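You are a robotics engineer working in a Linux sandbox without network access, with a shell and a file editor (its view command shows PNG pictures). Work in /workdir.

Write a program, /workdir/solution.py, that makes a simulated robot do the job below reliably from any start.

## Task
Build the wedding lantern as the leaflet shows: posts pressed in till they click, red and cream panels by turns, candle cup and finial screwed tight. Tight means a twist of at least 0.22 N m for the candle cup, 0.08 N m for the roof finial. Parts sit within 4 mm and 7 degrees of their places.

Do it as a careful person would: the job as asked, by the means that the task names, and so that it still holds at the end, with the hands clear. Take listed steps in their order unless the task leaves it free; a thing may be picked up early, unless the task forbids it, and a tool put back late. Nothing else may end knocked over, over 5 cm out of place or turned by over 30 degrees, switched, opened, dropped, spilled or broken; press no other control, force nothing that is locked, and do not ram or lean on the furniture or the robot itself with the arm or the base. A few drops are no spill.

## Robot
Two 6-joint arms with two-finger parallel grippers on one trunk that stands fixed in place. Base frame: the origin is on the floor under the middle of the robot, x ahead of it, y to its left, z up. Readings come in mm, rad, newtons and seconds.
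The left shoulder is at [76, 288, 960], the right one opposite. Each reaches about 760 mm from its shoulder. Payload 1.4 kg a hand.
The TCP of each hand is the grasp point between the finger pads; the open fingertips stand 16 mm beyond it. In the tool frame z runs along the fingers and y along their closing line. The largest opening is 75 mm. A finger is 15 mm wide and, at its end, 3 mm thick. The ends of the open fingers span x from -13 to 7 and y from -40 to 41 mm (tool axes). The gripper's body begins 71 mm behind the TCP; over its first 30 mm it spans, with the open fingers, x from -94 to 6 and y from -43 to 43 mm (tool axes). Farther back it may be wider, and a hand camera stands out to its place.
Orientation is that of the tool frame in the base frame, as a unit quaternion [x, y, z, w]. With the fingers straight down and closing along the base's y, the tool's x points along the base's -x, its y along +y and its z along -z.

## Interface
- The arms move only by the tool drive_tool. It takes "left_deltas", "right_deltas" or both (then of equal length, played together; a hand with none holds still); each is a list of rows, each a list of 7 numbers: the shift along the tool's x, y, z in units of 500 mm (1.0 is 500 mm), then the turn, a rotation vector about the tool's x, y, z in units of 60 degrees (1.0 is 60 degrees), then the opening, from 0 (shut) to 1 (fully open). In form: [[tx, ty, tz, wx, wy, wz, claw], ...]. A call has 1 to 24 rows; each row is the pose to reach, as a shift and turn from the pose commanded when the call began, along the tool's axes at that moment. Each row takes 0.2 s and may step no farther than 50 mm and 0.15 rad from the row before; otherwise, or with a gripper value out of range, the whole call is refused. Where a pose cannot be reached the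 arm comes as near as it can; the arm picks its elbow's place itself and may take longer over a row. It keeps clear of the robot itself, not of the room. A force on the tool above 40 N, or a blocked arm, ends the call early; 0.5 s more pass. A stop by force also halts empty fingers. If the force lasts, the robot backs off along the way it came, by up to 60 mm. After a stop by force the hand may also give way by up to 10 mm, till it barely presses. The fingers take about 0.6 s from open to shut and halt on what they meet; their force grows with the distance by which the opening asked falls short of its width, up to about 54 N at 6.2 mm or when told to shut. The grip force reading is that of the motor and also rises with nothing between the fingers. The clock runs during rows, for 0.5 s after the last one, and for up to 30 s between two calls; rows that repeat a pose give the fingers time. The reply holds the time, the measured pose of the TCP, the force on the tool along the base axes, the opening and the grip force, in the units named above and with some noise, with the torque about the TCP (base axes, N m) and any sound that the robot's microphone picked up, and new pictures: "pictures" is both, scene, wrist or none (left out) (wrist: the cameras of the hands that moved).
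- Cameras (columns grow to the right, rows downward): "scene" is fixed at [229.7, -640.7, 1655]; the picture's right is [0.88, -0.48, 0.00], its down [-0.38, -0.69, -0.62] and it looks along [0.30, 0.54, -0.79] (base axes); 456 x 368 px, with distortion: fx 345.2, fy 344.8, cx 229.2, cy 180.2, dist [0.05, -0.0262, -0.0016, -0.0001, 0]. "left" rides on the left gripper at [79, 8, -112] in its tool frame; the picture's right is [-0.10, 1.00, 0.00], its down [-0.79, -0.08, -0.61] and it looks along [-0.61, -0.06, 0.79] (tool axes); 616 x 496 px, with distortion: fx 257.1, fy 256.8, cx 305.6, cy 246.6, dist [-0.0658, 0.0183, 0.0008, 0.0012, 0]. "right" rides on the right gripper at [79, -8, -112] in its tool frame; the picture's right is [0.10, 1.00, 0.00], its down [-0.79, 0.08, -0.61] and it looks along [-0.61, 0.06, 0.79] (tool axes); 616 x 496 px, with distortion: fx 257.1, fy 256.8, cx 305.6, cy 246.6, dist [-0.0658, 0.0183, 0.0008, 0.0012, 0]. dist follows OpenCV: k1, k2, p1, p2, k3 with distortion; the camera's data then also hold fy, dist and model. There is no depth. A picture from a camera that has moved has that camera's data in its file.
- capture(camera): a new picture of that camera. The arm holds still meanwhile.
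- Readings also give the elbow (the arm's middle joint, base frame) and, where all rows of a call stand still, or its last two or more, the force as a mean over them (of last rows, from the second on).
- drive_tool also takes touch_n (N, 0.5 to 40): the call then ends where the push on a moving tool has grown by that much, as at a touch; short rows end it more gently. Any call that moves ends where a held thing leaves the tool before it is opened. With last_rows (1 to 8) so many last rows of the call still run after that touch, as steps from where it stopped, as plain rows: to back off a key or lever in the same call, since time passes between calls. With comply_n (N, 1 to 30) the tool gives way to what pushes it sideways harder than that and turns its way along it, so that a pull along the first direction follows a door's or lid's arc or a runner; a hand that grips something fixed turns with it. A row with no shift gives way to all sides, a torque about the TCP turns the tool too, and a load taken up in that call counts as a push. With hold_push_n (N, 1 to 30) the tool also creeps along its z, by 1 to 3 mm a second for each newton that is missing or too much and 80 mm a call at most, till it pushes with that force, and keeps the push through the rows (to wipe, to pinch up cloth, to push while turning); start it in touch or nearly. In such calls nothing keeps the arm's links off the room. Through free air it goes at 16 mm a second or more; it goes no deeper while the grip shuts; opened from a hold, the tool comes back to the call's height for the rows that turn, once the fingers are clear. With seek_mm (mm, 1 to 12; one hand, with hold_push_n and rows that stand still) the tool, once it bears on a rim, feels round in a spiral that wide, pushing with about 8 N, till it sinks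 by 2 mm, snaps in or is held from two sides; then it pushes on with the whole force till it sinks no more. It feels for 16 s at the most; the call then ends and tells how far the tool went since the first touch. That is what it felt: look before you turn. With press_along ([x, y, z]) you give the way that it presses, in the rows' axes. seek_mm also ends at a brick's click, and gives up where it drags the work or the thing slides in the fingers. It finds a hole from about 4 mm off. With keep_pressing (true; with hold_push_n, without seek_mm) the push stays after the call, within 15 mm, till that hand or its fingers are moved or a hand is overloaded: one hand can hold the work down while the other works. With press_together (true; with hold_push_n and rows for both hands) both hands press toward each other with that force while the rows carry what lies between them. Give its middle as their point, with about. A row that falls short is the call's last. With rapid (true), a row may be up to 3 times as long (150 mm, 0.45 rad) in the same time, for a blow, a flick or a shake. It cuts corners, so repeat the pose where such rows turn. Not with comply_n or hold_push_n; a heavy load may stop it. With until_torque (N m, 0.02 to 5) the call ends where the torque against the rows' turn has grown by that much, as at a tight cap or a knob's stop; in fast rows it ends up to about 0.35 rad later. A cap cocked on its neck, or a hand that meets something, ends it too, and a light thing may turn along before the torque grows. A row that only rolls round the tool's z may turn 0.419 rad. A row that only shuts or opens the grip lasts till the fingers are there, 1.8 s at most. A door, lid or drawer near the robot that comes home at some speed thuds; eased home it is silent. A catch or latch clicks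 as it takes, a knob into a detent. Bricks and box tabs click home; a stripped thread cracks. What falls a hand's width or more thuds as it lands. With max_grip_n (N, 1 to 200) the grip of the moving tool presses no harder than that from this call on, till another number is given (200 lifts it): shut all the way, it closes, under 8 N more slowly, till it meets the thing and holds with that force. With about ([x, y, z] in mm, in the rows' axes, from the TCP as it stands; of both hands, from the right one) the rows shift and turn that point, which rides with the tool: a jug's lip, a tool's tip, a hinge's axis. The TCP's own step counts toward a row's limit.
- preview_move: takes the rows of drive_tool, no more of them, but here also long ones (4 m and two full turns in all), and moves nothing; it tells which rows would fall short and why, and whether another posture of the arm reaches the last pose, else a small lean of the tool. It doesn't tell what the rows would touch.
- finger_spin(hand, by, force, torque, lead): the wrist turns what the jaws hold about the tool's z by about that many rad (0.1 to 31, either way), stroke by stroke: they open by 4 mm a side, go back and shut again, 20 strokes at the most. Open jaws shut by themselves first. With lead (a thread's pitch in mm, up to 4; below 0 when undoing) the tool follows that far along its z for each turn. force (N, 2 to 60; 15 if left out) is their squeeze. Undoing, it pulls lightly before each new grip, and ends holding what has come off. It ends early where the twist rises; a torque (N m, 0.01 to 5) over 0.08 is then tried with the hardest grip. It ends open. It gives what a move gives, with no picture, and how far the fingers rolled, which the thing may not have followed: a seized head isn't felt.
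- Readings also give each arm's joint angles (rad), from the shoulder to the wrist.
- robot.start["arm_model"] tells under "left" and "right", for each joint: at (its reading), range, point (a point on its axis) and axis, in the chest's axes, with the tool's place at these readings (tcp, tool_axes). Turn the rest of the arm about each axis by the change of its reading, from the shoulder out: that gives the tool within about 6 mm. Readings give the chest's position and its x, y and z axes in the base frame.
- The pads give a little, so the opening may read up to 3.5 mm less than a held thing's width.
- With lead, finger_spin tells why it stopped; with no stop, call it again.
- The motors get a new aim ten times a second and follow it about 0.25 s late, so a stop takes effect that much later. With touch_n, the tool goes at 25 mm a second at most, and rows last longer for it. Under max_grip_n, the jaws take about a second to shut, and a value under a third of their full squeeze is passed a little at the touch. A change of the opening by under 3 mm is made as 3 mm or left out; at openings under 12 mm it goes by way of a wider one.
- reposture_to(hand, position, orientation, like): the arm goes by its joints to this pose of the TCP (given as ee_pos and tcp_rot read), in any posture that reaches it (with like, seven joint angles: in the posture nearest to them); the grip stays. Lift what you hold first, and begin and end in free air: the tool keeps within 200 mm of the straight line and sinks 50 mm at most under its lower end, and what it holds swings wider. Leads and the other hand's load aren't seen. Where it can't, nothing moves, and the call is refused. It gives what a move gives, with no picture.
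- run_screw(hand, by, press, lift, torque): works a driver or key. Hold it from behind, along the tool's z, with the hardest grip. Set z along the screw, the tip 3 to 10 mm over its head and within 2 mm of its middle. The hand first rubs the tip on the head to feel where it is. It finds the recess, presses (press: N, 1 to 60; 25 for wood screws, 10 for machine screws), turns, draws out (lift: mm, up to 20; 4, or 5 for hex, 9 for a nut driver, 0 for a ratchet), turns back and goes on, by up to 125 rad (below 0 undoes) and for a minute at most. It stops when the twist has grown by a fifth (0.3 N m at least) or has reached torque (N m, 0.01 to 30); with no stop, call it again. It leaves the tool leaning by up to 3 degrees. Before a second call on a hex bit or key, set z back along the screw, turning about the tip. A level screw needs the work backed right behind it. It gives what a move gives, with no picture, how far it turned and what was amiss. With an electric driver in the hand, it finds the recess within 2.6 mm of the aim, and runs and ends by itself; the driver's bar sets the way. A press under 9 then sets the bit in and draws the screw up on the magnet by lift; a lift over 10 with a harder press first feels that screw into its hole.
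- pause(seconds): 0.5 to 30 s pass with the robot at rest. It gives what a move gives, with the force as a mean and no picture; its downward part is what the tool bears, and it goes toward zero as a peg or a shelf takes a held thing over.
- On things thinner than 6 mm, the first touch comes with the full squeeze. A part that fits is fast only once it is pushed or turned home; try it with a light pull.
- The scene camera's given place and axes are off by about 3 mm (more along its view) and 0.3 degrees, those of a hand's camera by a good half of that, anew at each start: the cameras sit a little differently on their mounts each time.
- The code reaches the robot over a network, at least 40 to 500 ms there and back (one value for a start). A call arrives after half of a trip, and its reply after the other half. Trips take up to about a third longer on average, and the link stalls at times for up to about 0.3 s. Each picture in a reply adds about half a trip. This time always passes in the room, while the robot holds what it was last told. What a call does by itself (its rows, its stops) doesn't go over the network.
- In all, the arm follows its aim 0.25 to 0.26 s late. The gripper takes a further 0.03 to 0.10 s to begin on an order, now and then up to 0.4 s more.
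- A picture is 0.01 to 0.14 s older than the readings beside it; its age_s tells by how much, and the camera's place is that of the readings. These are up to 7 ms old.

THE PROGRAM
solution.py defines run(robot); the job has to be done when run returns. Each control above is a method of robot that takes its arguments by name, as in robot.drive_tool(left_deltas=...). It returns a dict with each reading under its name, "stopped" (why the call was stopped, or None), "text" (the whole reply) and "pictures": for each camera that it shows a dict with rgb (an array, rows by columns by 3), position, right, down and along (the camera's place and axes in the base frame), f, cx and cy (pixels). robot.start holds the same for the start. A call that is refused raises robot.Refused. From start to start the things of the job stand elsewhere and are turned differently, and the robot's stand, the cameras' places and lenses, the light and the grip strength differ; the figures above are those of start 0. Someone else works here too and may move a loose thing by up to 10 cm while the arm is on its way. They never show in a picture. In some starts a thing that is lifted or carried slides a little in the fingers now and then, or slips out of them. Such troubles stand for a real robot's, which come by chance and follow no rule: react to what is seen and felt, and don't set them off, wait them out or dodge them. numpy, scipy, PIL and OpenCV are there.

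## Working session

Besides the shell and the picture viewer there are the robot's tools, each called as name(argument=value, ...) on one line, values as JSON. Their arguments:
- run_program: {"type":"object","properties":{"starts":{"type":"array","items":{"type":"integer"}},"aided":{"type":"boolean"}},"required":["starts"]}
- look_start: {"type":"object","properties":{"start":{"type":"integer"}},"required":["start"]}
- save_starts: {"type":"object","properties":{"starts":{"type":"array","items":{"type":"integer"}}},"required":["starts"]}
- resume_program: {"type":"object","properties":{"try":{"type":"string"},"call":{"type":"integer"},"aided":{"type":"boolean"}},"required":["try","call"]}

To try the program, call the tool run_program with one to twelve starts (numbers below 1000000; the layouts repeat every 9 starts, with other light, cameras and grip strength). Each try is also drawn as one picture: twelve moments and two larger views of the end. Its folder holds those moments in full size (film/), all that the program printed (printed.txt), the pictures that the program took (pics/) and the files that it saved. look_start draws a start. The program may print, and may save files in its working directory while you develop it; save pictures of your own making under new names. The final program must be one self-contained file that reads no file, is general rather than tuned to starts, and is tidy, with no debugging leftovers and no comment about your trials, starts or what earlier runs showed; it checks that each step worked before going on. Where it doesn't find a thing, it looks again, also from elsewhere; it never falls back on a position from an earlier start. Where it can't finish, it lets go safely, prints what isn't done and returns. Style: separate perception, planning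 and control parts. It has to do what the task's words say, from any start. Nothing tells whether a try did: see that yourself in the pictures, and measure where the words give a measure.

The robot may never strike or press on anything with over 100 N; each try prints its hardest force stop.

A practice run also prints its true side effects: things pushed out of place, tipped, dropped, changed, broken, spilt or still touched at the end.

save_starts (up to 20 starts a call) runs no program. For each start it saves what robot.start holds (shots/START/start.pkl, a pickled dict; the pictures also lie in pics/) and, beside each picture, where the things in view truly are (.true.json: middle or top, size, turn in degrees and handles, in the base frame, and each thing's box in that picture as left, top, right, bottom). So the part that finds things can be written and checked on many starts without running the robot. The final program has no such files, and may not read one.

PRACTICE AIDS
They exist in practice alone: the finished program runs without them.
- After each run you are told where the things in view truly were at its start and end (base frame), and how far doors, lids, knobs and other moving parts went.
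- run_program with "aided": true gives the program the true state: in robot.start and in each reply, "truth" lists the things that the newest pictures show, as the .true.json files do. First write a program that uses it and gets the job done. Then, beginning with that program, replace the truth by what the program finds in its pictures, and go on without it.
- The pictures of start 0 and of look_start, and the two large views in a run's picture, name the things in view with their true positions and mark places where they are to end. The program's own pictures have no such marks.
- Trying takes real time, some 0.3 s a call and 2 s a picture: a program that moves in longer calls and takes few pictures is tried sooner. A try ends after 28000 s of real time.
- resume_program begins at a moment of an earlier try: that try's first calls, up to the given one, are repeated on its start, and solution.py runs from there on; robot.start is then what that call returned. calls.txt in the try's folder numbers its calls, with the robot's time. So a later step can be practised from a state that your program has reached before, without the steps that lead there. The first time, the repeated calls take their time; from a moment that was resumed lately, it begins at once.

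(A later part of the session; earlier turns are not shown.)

```bash
cd /workdir; cat dev/ba.py dev/t8.py dev/sheet.py dev/dv.py dev/e2.py; ls runs/003_start0/pics | head -100; ls shots/0 shots/0/pics
```

```text
from dv import *
import sys
from scipy.optimize import least_squares
masks=pickle.load(open('masks.pkl','rb'))
GAM=float(sys.argv[1]) if len(sys.argv)>1 else 1
G=dict(dt=18,dR=58,dh=4.4,sw=2.8,sl=20.5,sa=50.23,hr=16.2,hz=33,hh=4.4,ct=16,ci=46,ch=3.5,cR=58,
 fr=70,fz=5,ur=34,uz=30,uz0=26,sr=4,sz=71,kr=20,ki=16.2,kz=29,kz1=12,kn=11,
 nr=15.5,nz=36,nf=57,ir=12,iz=14,ib=6.8,ibz=25,it=34,
 rR=84,rz=8,rz0=5,rm=52,rmz=21,rh=13,rhz=56,rhz0=40,rs=3.2,rsz=64,
 kx=155,ky0=-60,ky1=60,kt=26,pp=45,pr=6.2,pz=130,pt=142,pb=3.2,qq=-26,qz=121,qw=20,qt=2.5)
def box(x0,x1,y0,y1,z0,z1): return np.array([[x0,y0,z0],[x1,y0,z0],[x1,y1,z0],[x0,y1,z0],[x0,y0,z1],[x1,y0,z1],[x1,y1,z1],[x0,y1,z1]],float)
def deck(g):
    t=g['dt'];s=Shape(); s.loop(ring(74,t,6),10).loop(ring(74,0,6),6).solid(np.r_[ring(74,0,6),ring(74,t,6)])
    for k in range(6):
        c=ring(g['dR'],t,6)[k]; s.circle(g['dh'],t,8,c[:2]); Q=rot([0,0,np.pi/3*k+np.pi/6])
        for w in(-g['sw'],g['sw']): s.line(Q@[g['sa']+w,-g['sl'],t],Q@[g['sa']+w,g['sl'],t],5)
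        for l in(-g['sl'],g['sl']): s.line(Q@[g['sa']-2,l,t],Q@[g['sa']+2,l,t],1)
    s.circle(g['hr'],g['hz'],24).circle(g['hr'],t,24).cone(g['hr'],t,g['hr'],g['hz'],3).circle(g['hh'],g['hz'],8)
    return s
def crown(g):
    t=g['ct'];s=Shape(); s.loop(ring(74,t,6),10).loop(ring(74,0,6),6).solid(np.r_[ring(74,0,6),ring(74,t,6)]).loop(ring(g['ci'],t,6),8)
    for k in range(6): s.circle(g['ch'],t,8,ring(g['cR'],t,6)[k][:2])
    return s
def foot(g):
    return Shape().circle(g['fr'],g['fz'],48).circle(g['fr'],0,48).solid(np.r_[ring(g['fr']-.2,0,48),ring(g['fr']-.2,g['fz'],48),ring(28,12)]).circle(g['ur'],g['uz'],32).circle(g['ur'],g['uz0'],32).cone(g['ur'],g['uz0'],g['ur'],g['uz'],1).cone(g['sr'],g['uz'],g['sr'],g['sz'],8).circle(g['sr'],g['sz'],8).circle(g['sr'],g['uz'],8)
def cup(g):
    return Shape().circle(g['kr'],g['kz'],32).circle(g['ki'],g['kz'],32).cone(g['kr'],g['kz1'],g['kr'],g['kz'],4).circle(g['kr'],g['kz1'],32).circle(g['kn'],0,20).cone(g['kn'],0,g['kn'],6,1)
def candle(g):
    return Shape().circle(g['nr'],0,24).circle(g['nr'],g['nz'],24).cone(g['nr'],0,g['nr'],g['nz'],6).cone(4,44,.8,g['nf'],2)
def finial(g):
    return Shape().circle(g['ir'],0,24).circle(g['ir'],g['iz'],24).cone(g['ir'],0,g['ir'],g['iz'],4).cone(g['ib'],g['ibz'],.5,g['it'],3)
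def roof(g):
    s=Shape().loop(ring(g['rR'],g['rz'],6),10).loop(ring(g['rR'],g['rz0'],6),6).solid(np.r_[ring(g['rR'],g['rz0'],6),ring(g['rR'],g['rz'],6),ring(g['rm'],g['rmz'],6)]).solid(np.r_[ring(g['rm'],g['rmz'],6),ring(15,g['rhz0'],6)])
    return s.circle(g['rh'],g['rhz'],20).circle(g['rh'],g['rhz0'],20).cone(g['rh'],g['rhz0'],g['rh'],g['rhz'],4).cone(g['rs'],g['rhz'],g['rs'],g['rsz'],2).circle(g['rs'],g['rsz'],8)
def rack(g):
    B=box(-g['kx'],g['kx'],g['ky0'],g['ky1'],0,g['kt']); s=Shape().loop(B[4:],14).loop(B[:4],10).solid(B)
    for k in range(4): s.line(B[k],B[k+4],2)
    return s
def post(g):
    return Shape().cone(g['pr'],g['kt'],g['pr'],g['pz'],10).circle(g['pr'],g['kt'],10).circle(g['pr'],g['pz'],10).cone(g['pb'],g['pz'],1.3,g['pt'],2).circle(1.3,g['pt'],6)
def panel(g):
    B=box(-g['qt'],g['qt'],-g['qw'],g['qw'],g['kt'],g['qz']); s=Shape().loop(B[4:],3).solid(B)
    for k in range(4): s.line(B[k],B[k+4],6)
    return s
Pz=dict(deck=[533,154,-98],crown=[661,361,-98],foot=[600,-68,0],cup=[493,36,0],candle=[460,-56,0],finial=[507,-158.5,0],roof=[678,81,-97],rack=[502.5,-360.5,-90.3])
def things(g,Pz,i):
    F=lambda n:flat(Pz[n][0],Pz[n][1],740,np.radians(Pz[n][2]))
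    o=[(n,globals()[n](g),F(n)) for n in Pz if n!='roof' or i>17]
    po,pa=post(g),panel(g)
    for k in range(6):
        o.append(('post',po,F('rack')@flat(54*k-135,g['pp'],0))); o.append(('panel',pa,F('rack')@flat(54*k-135,g['qq'],0)))
    return o
def allpts(th,T):
    PP=[];DD=[]
    for n,s,M in th:
        P,D=s.samples(move(inv(M),T[:3,3])); PP.append(move(M,P)); DD.append(D@M[:3,:3].T)
    return np.vstack(PP),np.vstack(DD),np.concatenate([np.full(len(p),j) for j,p in enumerate(PP)])
def vis(v,th,T):
    P,D,own=allpts(th,T); uv,n,z=normals(v,inv(T),P,D)
    k=(z>30)&(z<330)&(uv[:,0]>5)&(uv[:,0]<610)&(uv[:,1]>5)&(uv[:,1]<490)
    k[k]&=masks[v.side][uv[k,1].astype(int),uv[k,0].astype(int)]==0
    for j,(nm,s,M) in enumerate(th):
        for S in s.solids:
            E=planes(move(M,S)); k&=~np.where(own==j,hidden(E,T[:3,3],P,.3,-.15),hidden(E,T[:3,3],P,3,1.5))
    return k,P,D,own
def upd(T,x): return T@pose(rot(x[:3]),x[3:])
if __name__=='__main__':
    ids=[i for i in cams if i!=6]+[25,37,40]; views={i:V(i) for i in ids}
    for i,j in((25,23),(37,36),(40,39),(28,27)): views[i].T=views[j].T@inv(views[j].Tr)@views[i].Tr
    for v in views.values(): v.img=cv2.GaussianBlur(((v.rgb/255.)**GAM*255).astype(np.float32),(0,0),.7)
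    gk=list(G); pk=[(n,c) for n in Pz for c in range(3) if not(c==2 and n in('foot','cup','candle','finial'))]
    for it,reach in enumerate((8,8,6,5,4,3,3,2,2,2,2)):
        nG=len(gk)+len(pk); N=nG+6*len(ids); H=np.zeros((N,N)); b=np.zeros(N); st={}
        var=[]
        for kk in gk: g=dict(G); g[kk]+=.01; var.append((g,Pz))
        for n,c in pk: p={a:list(x) for a,x in Pz.items()}; p[n][c]+=.01; var.append((G,p))
        tv={e:[things(g,p,e) for g,p in var] for e in(0,99)}
        for m,i in enumerate(ids):
            v=views[i]; th=things(G,Pz,i); k,P,D,own=vis(v,th,v.T); P,D,own=P[k],D[k],own[k]
            uv,n,z=normals(v,inv(v.T),P,D); d,g=search(v,uv,n,reach)
            w=(g>3)/(1+(d/(reach/5))**2)*np.minimum(g/15,1); J=np.zeros((len(P),N)); f=lambda T,P:((v.pix(move(inv(T),P))-uv)*n).sum(1)
            if it>2:
              for a,t in enumerate(tv[99*(i>17)]): J[:,a]=f(v.T,allpts(t,v.T)[0][k])/.01
            for a in range(6): e=np.zeros(6); e[a]=1e-4; J[:,nG+6*m+a]=f(upd(v.T,e),P)/1e-4
            H+=J.T@(J*w[:,None]); b+=J.T@(w*d); st[i]=(len(P),np.mean((np.abs(d)<.5)&(g>3)),uv,uv+n*d[:,None],J[:,nG+6*m:nG+6*m+6],w)
        H+=np.eye(N)*.02
        for a in range(3): H[len(gk)+a,len(gk)+a]+=1e6
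        x=np.linalg.solve(H,b)
        for a,kk in enumerate(gk): G[kk]+=x[a]
        for a,(n,c) in enumerate(pk): Pz[n][c]+=x[len(gk)+a]
        for m,i in enumerate(ids): views[i].T=upd(views[i].T,x[nG+6*m:nG+6*m+6])
    print({i:'%d %.2f'%s[:2] for i,s in st.items()}, np.mean([s[1] for s in st.values()]))
    print({k:round(float(x),2) for k,x in G.items()}); print({k:np.round(x,1).tolist() for k,x in Pz.items()})
    pickle.dump(({i:(v.T,st[i][1]) for i,v in views.items()},G,Pz),open('ba.pkl','wb'))
    cat([draw(views[i],[(st[i][3],(0,0,255)),(st[i][2],(0,255,0))],None,2,10) for i in(33,)])
from dv import *
from ik import *
np.set_printoptions(precision=2, suppress=True, linewidth=220, formatter={'float':lambda x:'%6.2f'%x})
cs,G,Pz=pickle.load(open('ba.pkl','rb'))
def axes(side,q):
    g=SG[side]; A=[];R=np.eye(3); p=SH[side].copy(); A.append((p,np.array([0,0,g*1.])))
    R=Rz(g*q[0]); p=p+R@[20,0,0]; A.append((p,R[:,1]))
    R=R@Ry(q[1]); p=p+R@[0,0,264]; A.append((p,R[:,1]))
    R=R@Ry(q[2]-np.pi/2); p=p+R@[245,0,60]; A.append((p,R[:,1]))
    R=R@Ry(q[3]); p=p+R@[74,0,0]; A.append((p,-g*R[:,2]))
    R=R@Rz(-g*(q[4]-np.pi/2)); A.append((p,g*R[:,0])); return A
for side in('left','right'):
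    rows=[];Y=[]
    for i,(T,inl) in cs.items():
        if inl<.6 or log[i]['side']!=side: continue
        r=log[i]['reply']; v=V(i); q=np.delete(r[side+'_joint angles'],2)
        E=pose(Rot.from_quat(r[side+'_tcp_rot']).as_matrix(),r[side+'_ee_pos']); Et=T@inv(v.Tr)@E
        w=Rot.from_matrix(Et[:3,:3]@E[:3,:3].T).as_rotvec(); d=Et[:3,3]-E[:3,3]
        A=axes(side,q); J=np.array([np.r_[np.cross(a,E[:3,3]-p),a*250] for p,a in A]).T*np.pi/180
        com=E[:3,3]-E[:3,:3]@[44,0,110]
        tau=[np.cross(com-p,[0,0,-1])@a/300 for p,a in A]
        B=np.c_[J,np.r_[np.eye(3),np.zeros((3,3))],np.r_[E[:3,:3],np.zeros((3,3))],(J*tau)[:,1:5]]
        rows.append(B); Y.append(np.r_[d,w*250])
    B=np.vstack(rows); y=np.concatenate(Y); sig=np.r_[[3]*6,[15]*3,[1.5]*3,[1]*4]
    x=np.linalg.solve(B.T@B+np.diag(1/sig**2),B.T@y); res=(y-B@x).reshape(-1,6); res[:,3:]*=57.3/250
    print(side,x); print(res.std(0)); print(res)
import sys, cv2, numpy as np, glob, os
def sheet(files, cols=3, crop=None, scale=1, out='/workdir/view/a.png'):
    ims=[]
    for f in files:
        im=cv2.imread(f)
        if 'scene' not in f and 'film' not in f: im=im[::-1,::-1]
        if crop: im=im[crop[1]:crop[3],crop[0]:crop[2]]
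        im=cv2.resize(im,None,fx=scale,fy=scale,interpolation=cv2.INTER_CUBIC if scale>1 else cv2.INTER_AREA).copy()
        cv2.putText(im,os.path.basename(f)[:-4],(3,14),0,0.5,(0,255,255),1)
        ims.append(im)
    h=max(i.shape[0] for i in ims); w=max(i.shape[1] for i in ims)
    ims=[np.pad(i,((0,h-i.shape[0]),(0,w-i.shape[1]),(0,0))) for i in ims]
    while len(ims)%cols: ims.append(np.zeros_like(ims[0]))
    cv2.imwrite(out,np.vstack([np.hstack(ims[i:i+cols]) for i in range(0,len(ims),cols)]))
if __name__=='__main__':
    import argparse
    a=argparse.ArgumentParser(); a.add_argument('run'); a.add_argument('n',nargs='+'); a.add_argument('-c',type=int,default=3); a.add_argument('-k',type=int,nargs=4); a.add_argument('-s',type=float,default=1); a.add_argument('-o',default='a')
    a=a.parse_args()
    d=glob.glob(f'/workdir/runs/{int(a.run):03d}_*')[0]
    fs=[]
    for n in a.n:
        if '_' in n: fs+=sorted(glob.glob(f'{d}/pics/{int(n.split("_")[0]):03d}_{n.split("_")[1]}*.png'))
        else: fs+=[f for f in sorted(glob.glob(f'{d}/pics/{int(n):03d}_*.png')) if 'scene' not in f]
    sheet(fs,a.c,a.k,a.s,f'/workdir/view/{a.o}.png')
from edge import *
import pickle
np.set_printoptions(precision=2, suppress=True, linewidth=200)
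log=[e for e in pickle.load(open('/workdir/runs/003_start0/log.pkl','rb')) if e['reply'].get('pictures')]
cams=pickle.load(open('/workdir/dev/cams3.pkl','rb'))
def V(i):
    v=View(log[i]['reply']['pictures'][log[i]['side']]); v.Tr=v.T.copy(); v.side=log[i]['side']
    if i in cams: v.T=cams[i][0]
    return v
def rect(v,c,w,z0,z1,s=6,grid=5):
    # picture resampled on the vertical plane through c that faces the camera
    d=unit(np.r_[np.array(c)-v.T[:2,3],0]); e=np.cross(d,[0,0,1])
    a=np.arange(-w,w,1/s); z=np.arange(z1,z0,-1/s)
    X=np.r_[c,0]+a[None,:,None]*e+z[:,None,None]*np.array([0,0,1.])
    uv=v.pix(move(inv(v.T),X)).astype(np.float32)
    im=cv2.remap(v.rgb,uv[...,0],uv[...,1],cv2.INTER_CUBIC)[...,::-1]; im=(255*(im/255.)**.6).astype(np.uint8).copy()
    for k in range(int(np.ceil((z0-740)/grid)*grid),int(z1-740),grid):
        y=int((z1-740-k)*s); cv2.line(im,(0,y),(10,y),(0,255,255)); cv2.putText(im,str(k),(12,y+4),0,.35,(0,255,255))
    for k in range(-int(w/grid)*grid,int(w),grid):
        x=int((k+w)*s); cv2.line(im,(x,im.shape[0]-10),(x,im.shape[0]),(0,255,255))
        if k%(2*grid)==0: cv2.putText(im,str(k),(x-8,im.shape[0]-12),0,.35,(0,255,255))
    return im
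def brass(v):
    r,g,b=[v.img[...,k] for k in range(3)]
    return (g>1.35*b+5)&(g>.62*r)&(r>g*.98)
def cat(ims,out='/workdir/view/a.png'):
    h=max(i.shape[0] for i in ims); cv2.imwrite(out,np.hstack([np.pad(i,((0,h-i.shape[0]),(0,4),(0,0))) for i in ims]))
def rad(side, p, pitch, dyaw=0):
    a = np.degrees(np.arctan2(p[1] - SH[side][1], p[0] - SH[side][0]))
    return down(a + dyaw, pitch)
def G(A, p, pitch, dyaw=0, **kw):
    R = rad(A.side, p, pitch, dyaw)
    for k in np.linspace(0, 1, 11):
        Q = A.R @ Rot.from_rotvec(Rot.from_matrix(A.R.T @ R).as_rotvec() * k).as_matrix()
        m = margin(A.side, A.p + (np.array(p) - A.p) * k, Q)
        if m < 0.02:
            print('UNREACH', p, pitch, k, m); return
    return A.go(p, R, **kw)
def run(robot):
    L = Arm(robot, 'left'); Rr = Arm(robot, 'right')
    G(L, [350, 250, 980], 20)
    G(L, [600, 250, 980], 50)
    for p, pt in (([780, 170, 1040], 80), ([790, 170, 960], 80), ([770, 170, 900], 75), ([770, 70, 1040], 80), ([770, 70, 960], 80), ([750, 70, 890], 75)):
        G(L, p, pt, pictures='wrist')
    G(L, [600, 200, 950], 50)
    for p, pt, dy in (([680, 180, 850], 45, 0), ([640, 200, 830], 60, 0), ([640, 361, 820], 35, 0), ([661, 361, 800], 30, 0), ([600, 361, 800], 45, 0),
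                  ([540, 300, 850], 20, 0), ([533, 154, 820], 15, 0), ([520, 154, 800], 15, 30), ([540, 154, 830], 15, -30), ([480, 170, 830], 40, 0), ([493, 36, 820], 20, 0), ([480, 46, 790], 30, 0), ([450, 46, 790], 45, 0)):
        G(L, p, pt, dy, pictures='wrist')
    G(L, [400, 100, 900], 20)
    G(L, [350, 300, 950], 20)
    G(Rr, [400, -400, 1000], 30)
    G(Rr, [600, -250, 1000], 60)
    for p, pt in (([770, -110, 1040], 80), ([780, -110, 960], 80), ([750, -110, 880], 75), ([750, -30, 1040], 80), ([750, -30, 960], 80), ([740, -30, 880], 75)):
        G(Rr, p, pt, pictures='wrist')
    G(Rr, [600, -100, 950], 50)
    for p, pt, dy in (([598, -70, 850], 35, 0), ([598, -70, 830], 35, 30), ([598, -70, 830], 35, -20), ([560, -70, 830], 45, 0), ([560, 100, 850], 50, 0), ([540, 140, 810], 50, 0), ([490, 30, 830], 30, 0), ([485, 30, 795], 30, 0),
            ([460, -56, 850], 20, 0), ([450, -56, 825], 20, 0), ([480, -130, 825], 10, 0), ([490, -140, 800], 10, -15), ([490, -140, 920], 30, 0), ([548, -226, 920], 30, 0), ([548, -280, 905], 30, 0), ([460, -250, 920], 20, 0), ([400, -250, 900], 40, 0), ([400, -300, 900], 40, 30)):
        G(Rr, p, pt, dy, pictures='wrist')
    G(Rr, [500, -120, 950], 35)
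    G(Rr, [580, -70, 900], 35)
    print('small steps')
    for d in [(1, 0, 0)] * 6 + [(-1, 0, 0)] * 8 + [(0, 1, 0)] * 6 + [(0, -1, 0)] * 8 + [(0, 0, 1)] * 6 + [(0, 0, -1)] * 8:
        Rr.go(Rr.p + d)
    dump()
000_left.json
000_left.png
000_right.json
000_right.png
000_scene.json
000_scene.png
003_left.json
003_left.png
005_left.json
005_left.png
006_left.json
006_left.png
007_left.json
007_left.png
008_left.json
008_left.png
011_left.json
011_left.png
012_left.json
012_left.png
013_left.json
013_left.png
014_left.json
014_left.png
016_left.json
016_left.png
017_left.json
017_left.png
018_left.json
018_left.png
019_left.json
019_left.png
021_left.json
021_left.png
022_left.json
022_left.png
023_left.json
023_left.png
025_left.json
025_left.png
026_left.json
026_left.png
032_right.json
032_right.png
034_right.json
034_right.png
035_right.json
035_right.png
036_right.json
036_right.png
037_right.json
037_right.png
040_right.json
040_right.png
041_right.json
041_right.png
042_right.json
042_right.png
044_right.json
044_right.png
045_right.json
045_right.png
046_right.json
046_right.png
047_right.json
047_right.png
049_right.json
049_right.png
050_right.json
050_right.png
051_right.json
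051_right.png
052_right.json
052_right.png
053_right.json
053_right.png
055_right.json
055_right.png
056_right.json
056_right.png
057_right.json
057_right.png
058_right.json
058_right.png
059_right.json
059_right.png
061_right.json
061_right.png
shots/0:
pics
start.pkl

shots/0/pics:
000_left.json
000_left.png
000_left.true.json
000_right.json
000_right.png
000_right.true.json
000_scene.json
000_scene.png
000_scene.true.json
```

View /workdir/start0/pics/000_scene.png

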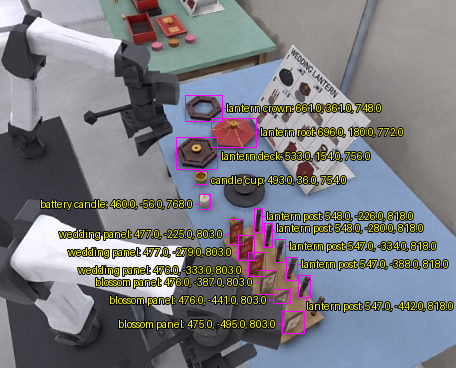

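```bash
cd /workdir; python3 -c "
import sys; sys.path.insert(0,'dev')
from sheet import sheet
import cv2,numpy as np
ims=[cv2.imread(f'shots/{i}/pics/000_scene.png') for i in range(9)]
print([i.shape for i in ims])
h=max(i.shape[0] for i in ims); w=max(i.shape[1] for i in ims)
ims=[np.pad(i,((0,h-i.shape[0]),(0,w-i.shape[1]),(0,0))) for i in ims]
cv2.imwrite('view/a.png',np.vstack([np.hstack(ims[i:i+3]) for i in (0,3,6)]))
"; python3 dev/sheet.py 3 16 19 25 42 45 52 55 57 59 -s 0.8 -o b; cat shots/0/pics/000_scene.true.json | head -50; cat shots/0/pics/000_left.json
```

```text
[(368, 456, 3), (368, 456, 3), (368, 456, 3), (368, 456, 3), (368, 456, 3), (368, 456, 3), (368, 456, 3), (368, 456, 3), (368, 456, 3)]
{"time_s": 0.0, "things": [{"name": "lantern deck", "centre": [533.0, 154.0, 756.0], "size": [148.0, 128.0, 33.0], "yaw": -98.0, "tilt": 0, "foot_top_z": [740.0, 773.0], "box": [176, 137, 217, 169]}, {"name": "battery candle", "centre": [460.0, -56.0, 768.0], "size": [31.0, 31.0, 57.0], "yaw": -119.0, "tilt": 0, "foot_top_z": [740.0, 797.0], "box": [199, 194, 210, 209]}, {"name": "wedding panel", "centre": [477.0, -225.0, 803.0], "size": [5.0, 40.0, 116.0], "yaw": -90.0, "tilt": 0, "foot_top_z": [745.0, 861.0], "box": [229, 219, 243, 244]}, {"name": "blossom panel", "centre": [476.0, -387.0, 803.0], "size": [5.0, 40.0, 116.0], "yaw": -90.0, "tilt": 0, "foot_top_z": [745.0, 861.0], "box": [259, 270, 277, 294]}, {"name": "wedding panel", "centre": [477.0, -279.0, 803.0], "size": [5.0, 40.0, 116.0], "yaw": -90.0, "tilt": 0, "foot_top_z": [745.0, 861.0], "box": [238, 235, 254, 260]}, {"name": "blossom panel", "centre": [476.0, -441.0, 803.0], "size": [5.0, 40.0, 116.0], "yaw": -90.0, "tilt": 0, "foot_top_z": [745.0, 861.0], "box": [273, 289, 290, 303]}, {"name": "wedding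 panel", "centre": [476.0, -333.0, 803.0], "size": [5.0, 40.0, 116.0], "yaw": -90.0, "tilt": 0, "foot_top_z": [745.0, 861.0], "box": [248, 252, 265, 276]}, {"name": "blossom panel", "centre": [475.0, -495.0, 803.0], "size": [5.0, 40.0, 116.0], "yaw": -90.0, "tilt": 0, "foot_top_z": [745.0, 861.0], "box": [282, 311, 304, 333]}, {"name": "lantern crown", "centre": [661.0, 361.0, 748.0], "size": [148.0, 128.0, 16.0], "yaw": -98.0, "tilt": 0, "foot_top_z": [740.0, 756.0], "box": [185, 95, 222, 121]}, {"name": "lantern roof", "centre": [696.0, 180.0, 772.0], "size": [168.0, 146.0, 64.0], "yaw": -96.0, "tilt": 0, "foot_top_z": [740.0, 804.0], "box": [211, 118, 256, 147]}, {"name": "candle cup", "centre": [493.0, 36.0, 754.0], "size": [40.0, 40.0, 29.0], "yaw": -108.0, "tilt": 0, "foot_top_z": [740.0, 769.0], "box": [195, 171, 207, 184]}, {"name": "lantern post", "centre": [548.0, -226.0, 818.0], "size": [13.0, 13.0, 128.0], "yaw": -90.0, "tilt": 0, "foot_top_z": [754.0, 882.0], "box": [254, 208, 262, 232]}, {"name": "lantern post", "centre": [548.0, -280.0, 818.0], "size": [13.0, 13.0, 128.0], "yaw": -90.0, "tilt": 0, "foot_top_z": [754.0, 882.0], "box": [264, 223, 272, 247]}, {"name": "lantern post", "centre": [547.0, -334.0, 818.0], "size": [13.0, 13.0, 128.0], "yaw": -90.0, "tilt": 0, "foot_top_z": [754.0, 882.0], "box": [275, 239, 285, 262]}, {"name": "lantern post", "centre": [547.0, -388.0, 818.0], "size": [13.0, 13.0, 128.0], "yaw": -90.0, "tilt": 0, "foot_top_z": [754.0, 882.0], "box": [286, 257, 297, 280]}, {"name": "lantern post", "centre": [547.0, -442.0, 818.0], "size": [13.0, 13.0, 128.0], "yaw": -90.0, "tilt": 0, "foot_top_z": [754.0, 882.0], "box": [298, 275, 310, 297]}]}{"position": [244.9, 87.6, 1071.3], "right": [0.1014, 0.9949, -0.0012], "down": [0.7831, -0.0791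, 0.6169], "along": [0.6135, -0.0634, -0.7871], "f": 257.1, "cx": 305.6, "cy": 246.6, "fy": 256.8, "dist": [-0.0658, 0.0183, 0.0008, 0.0012, 0], "model": "radial", "age_s": 0.033}
```

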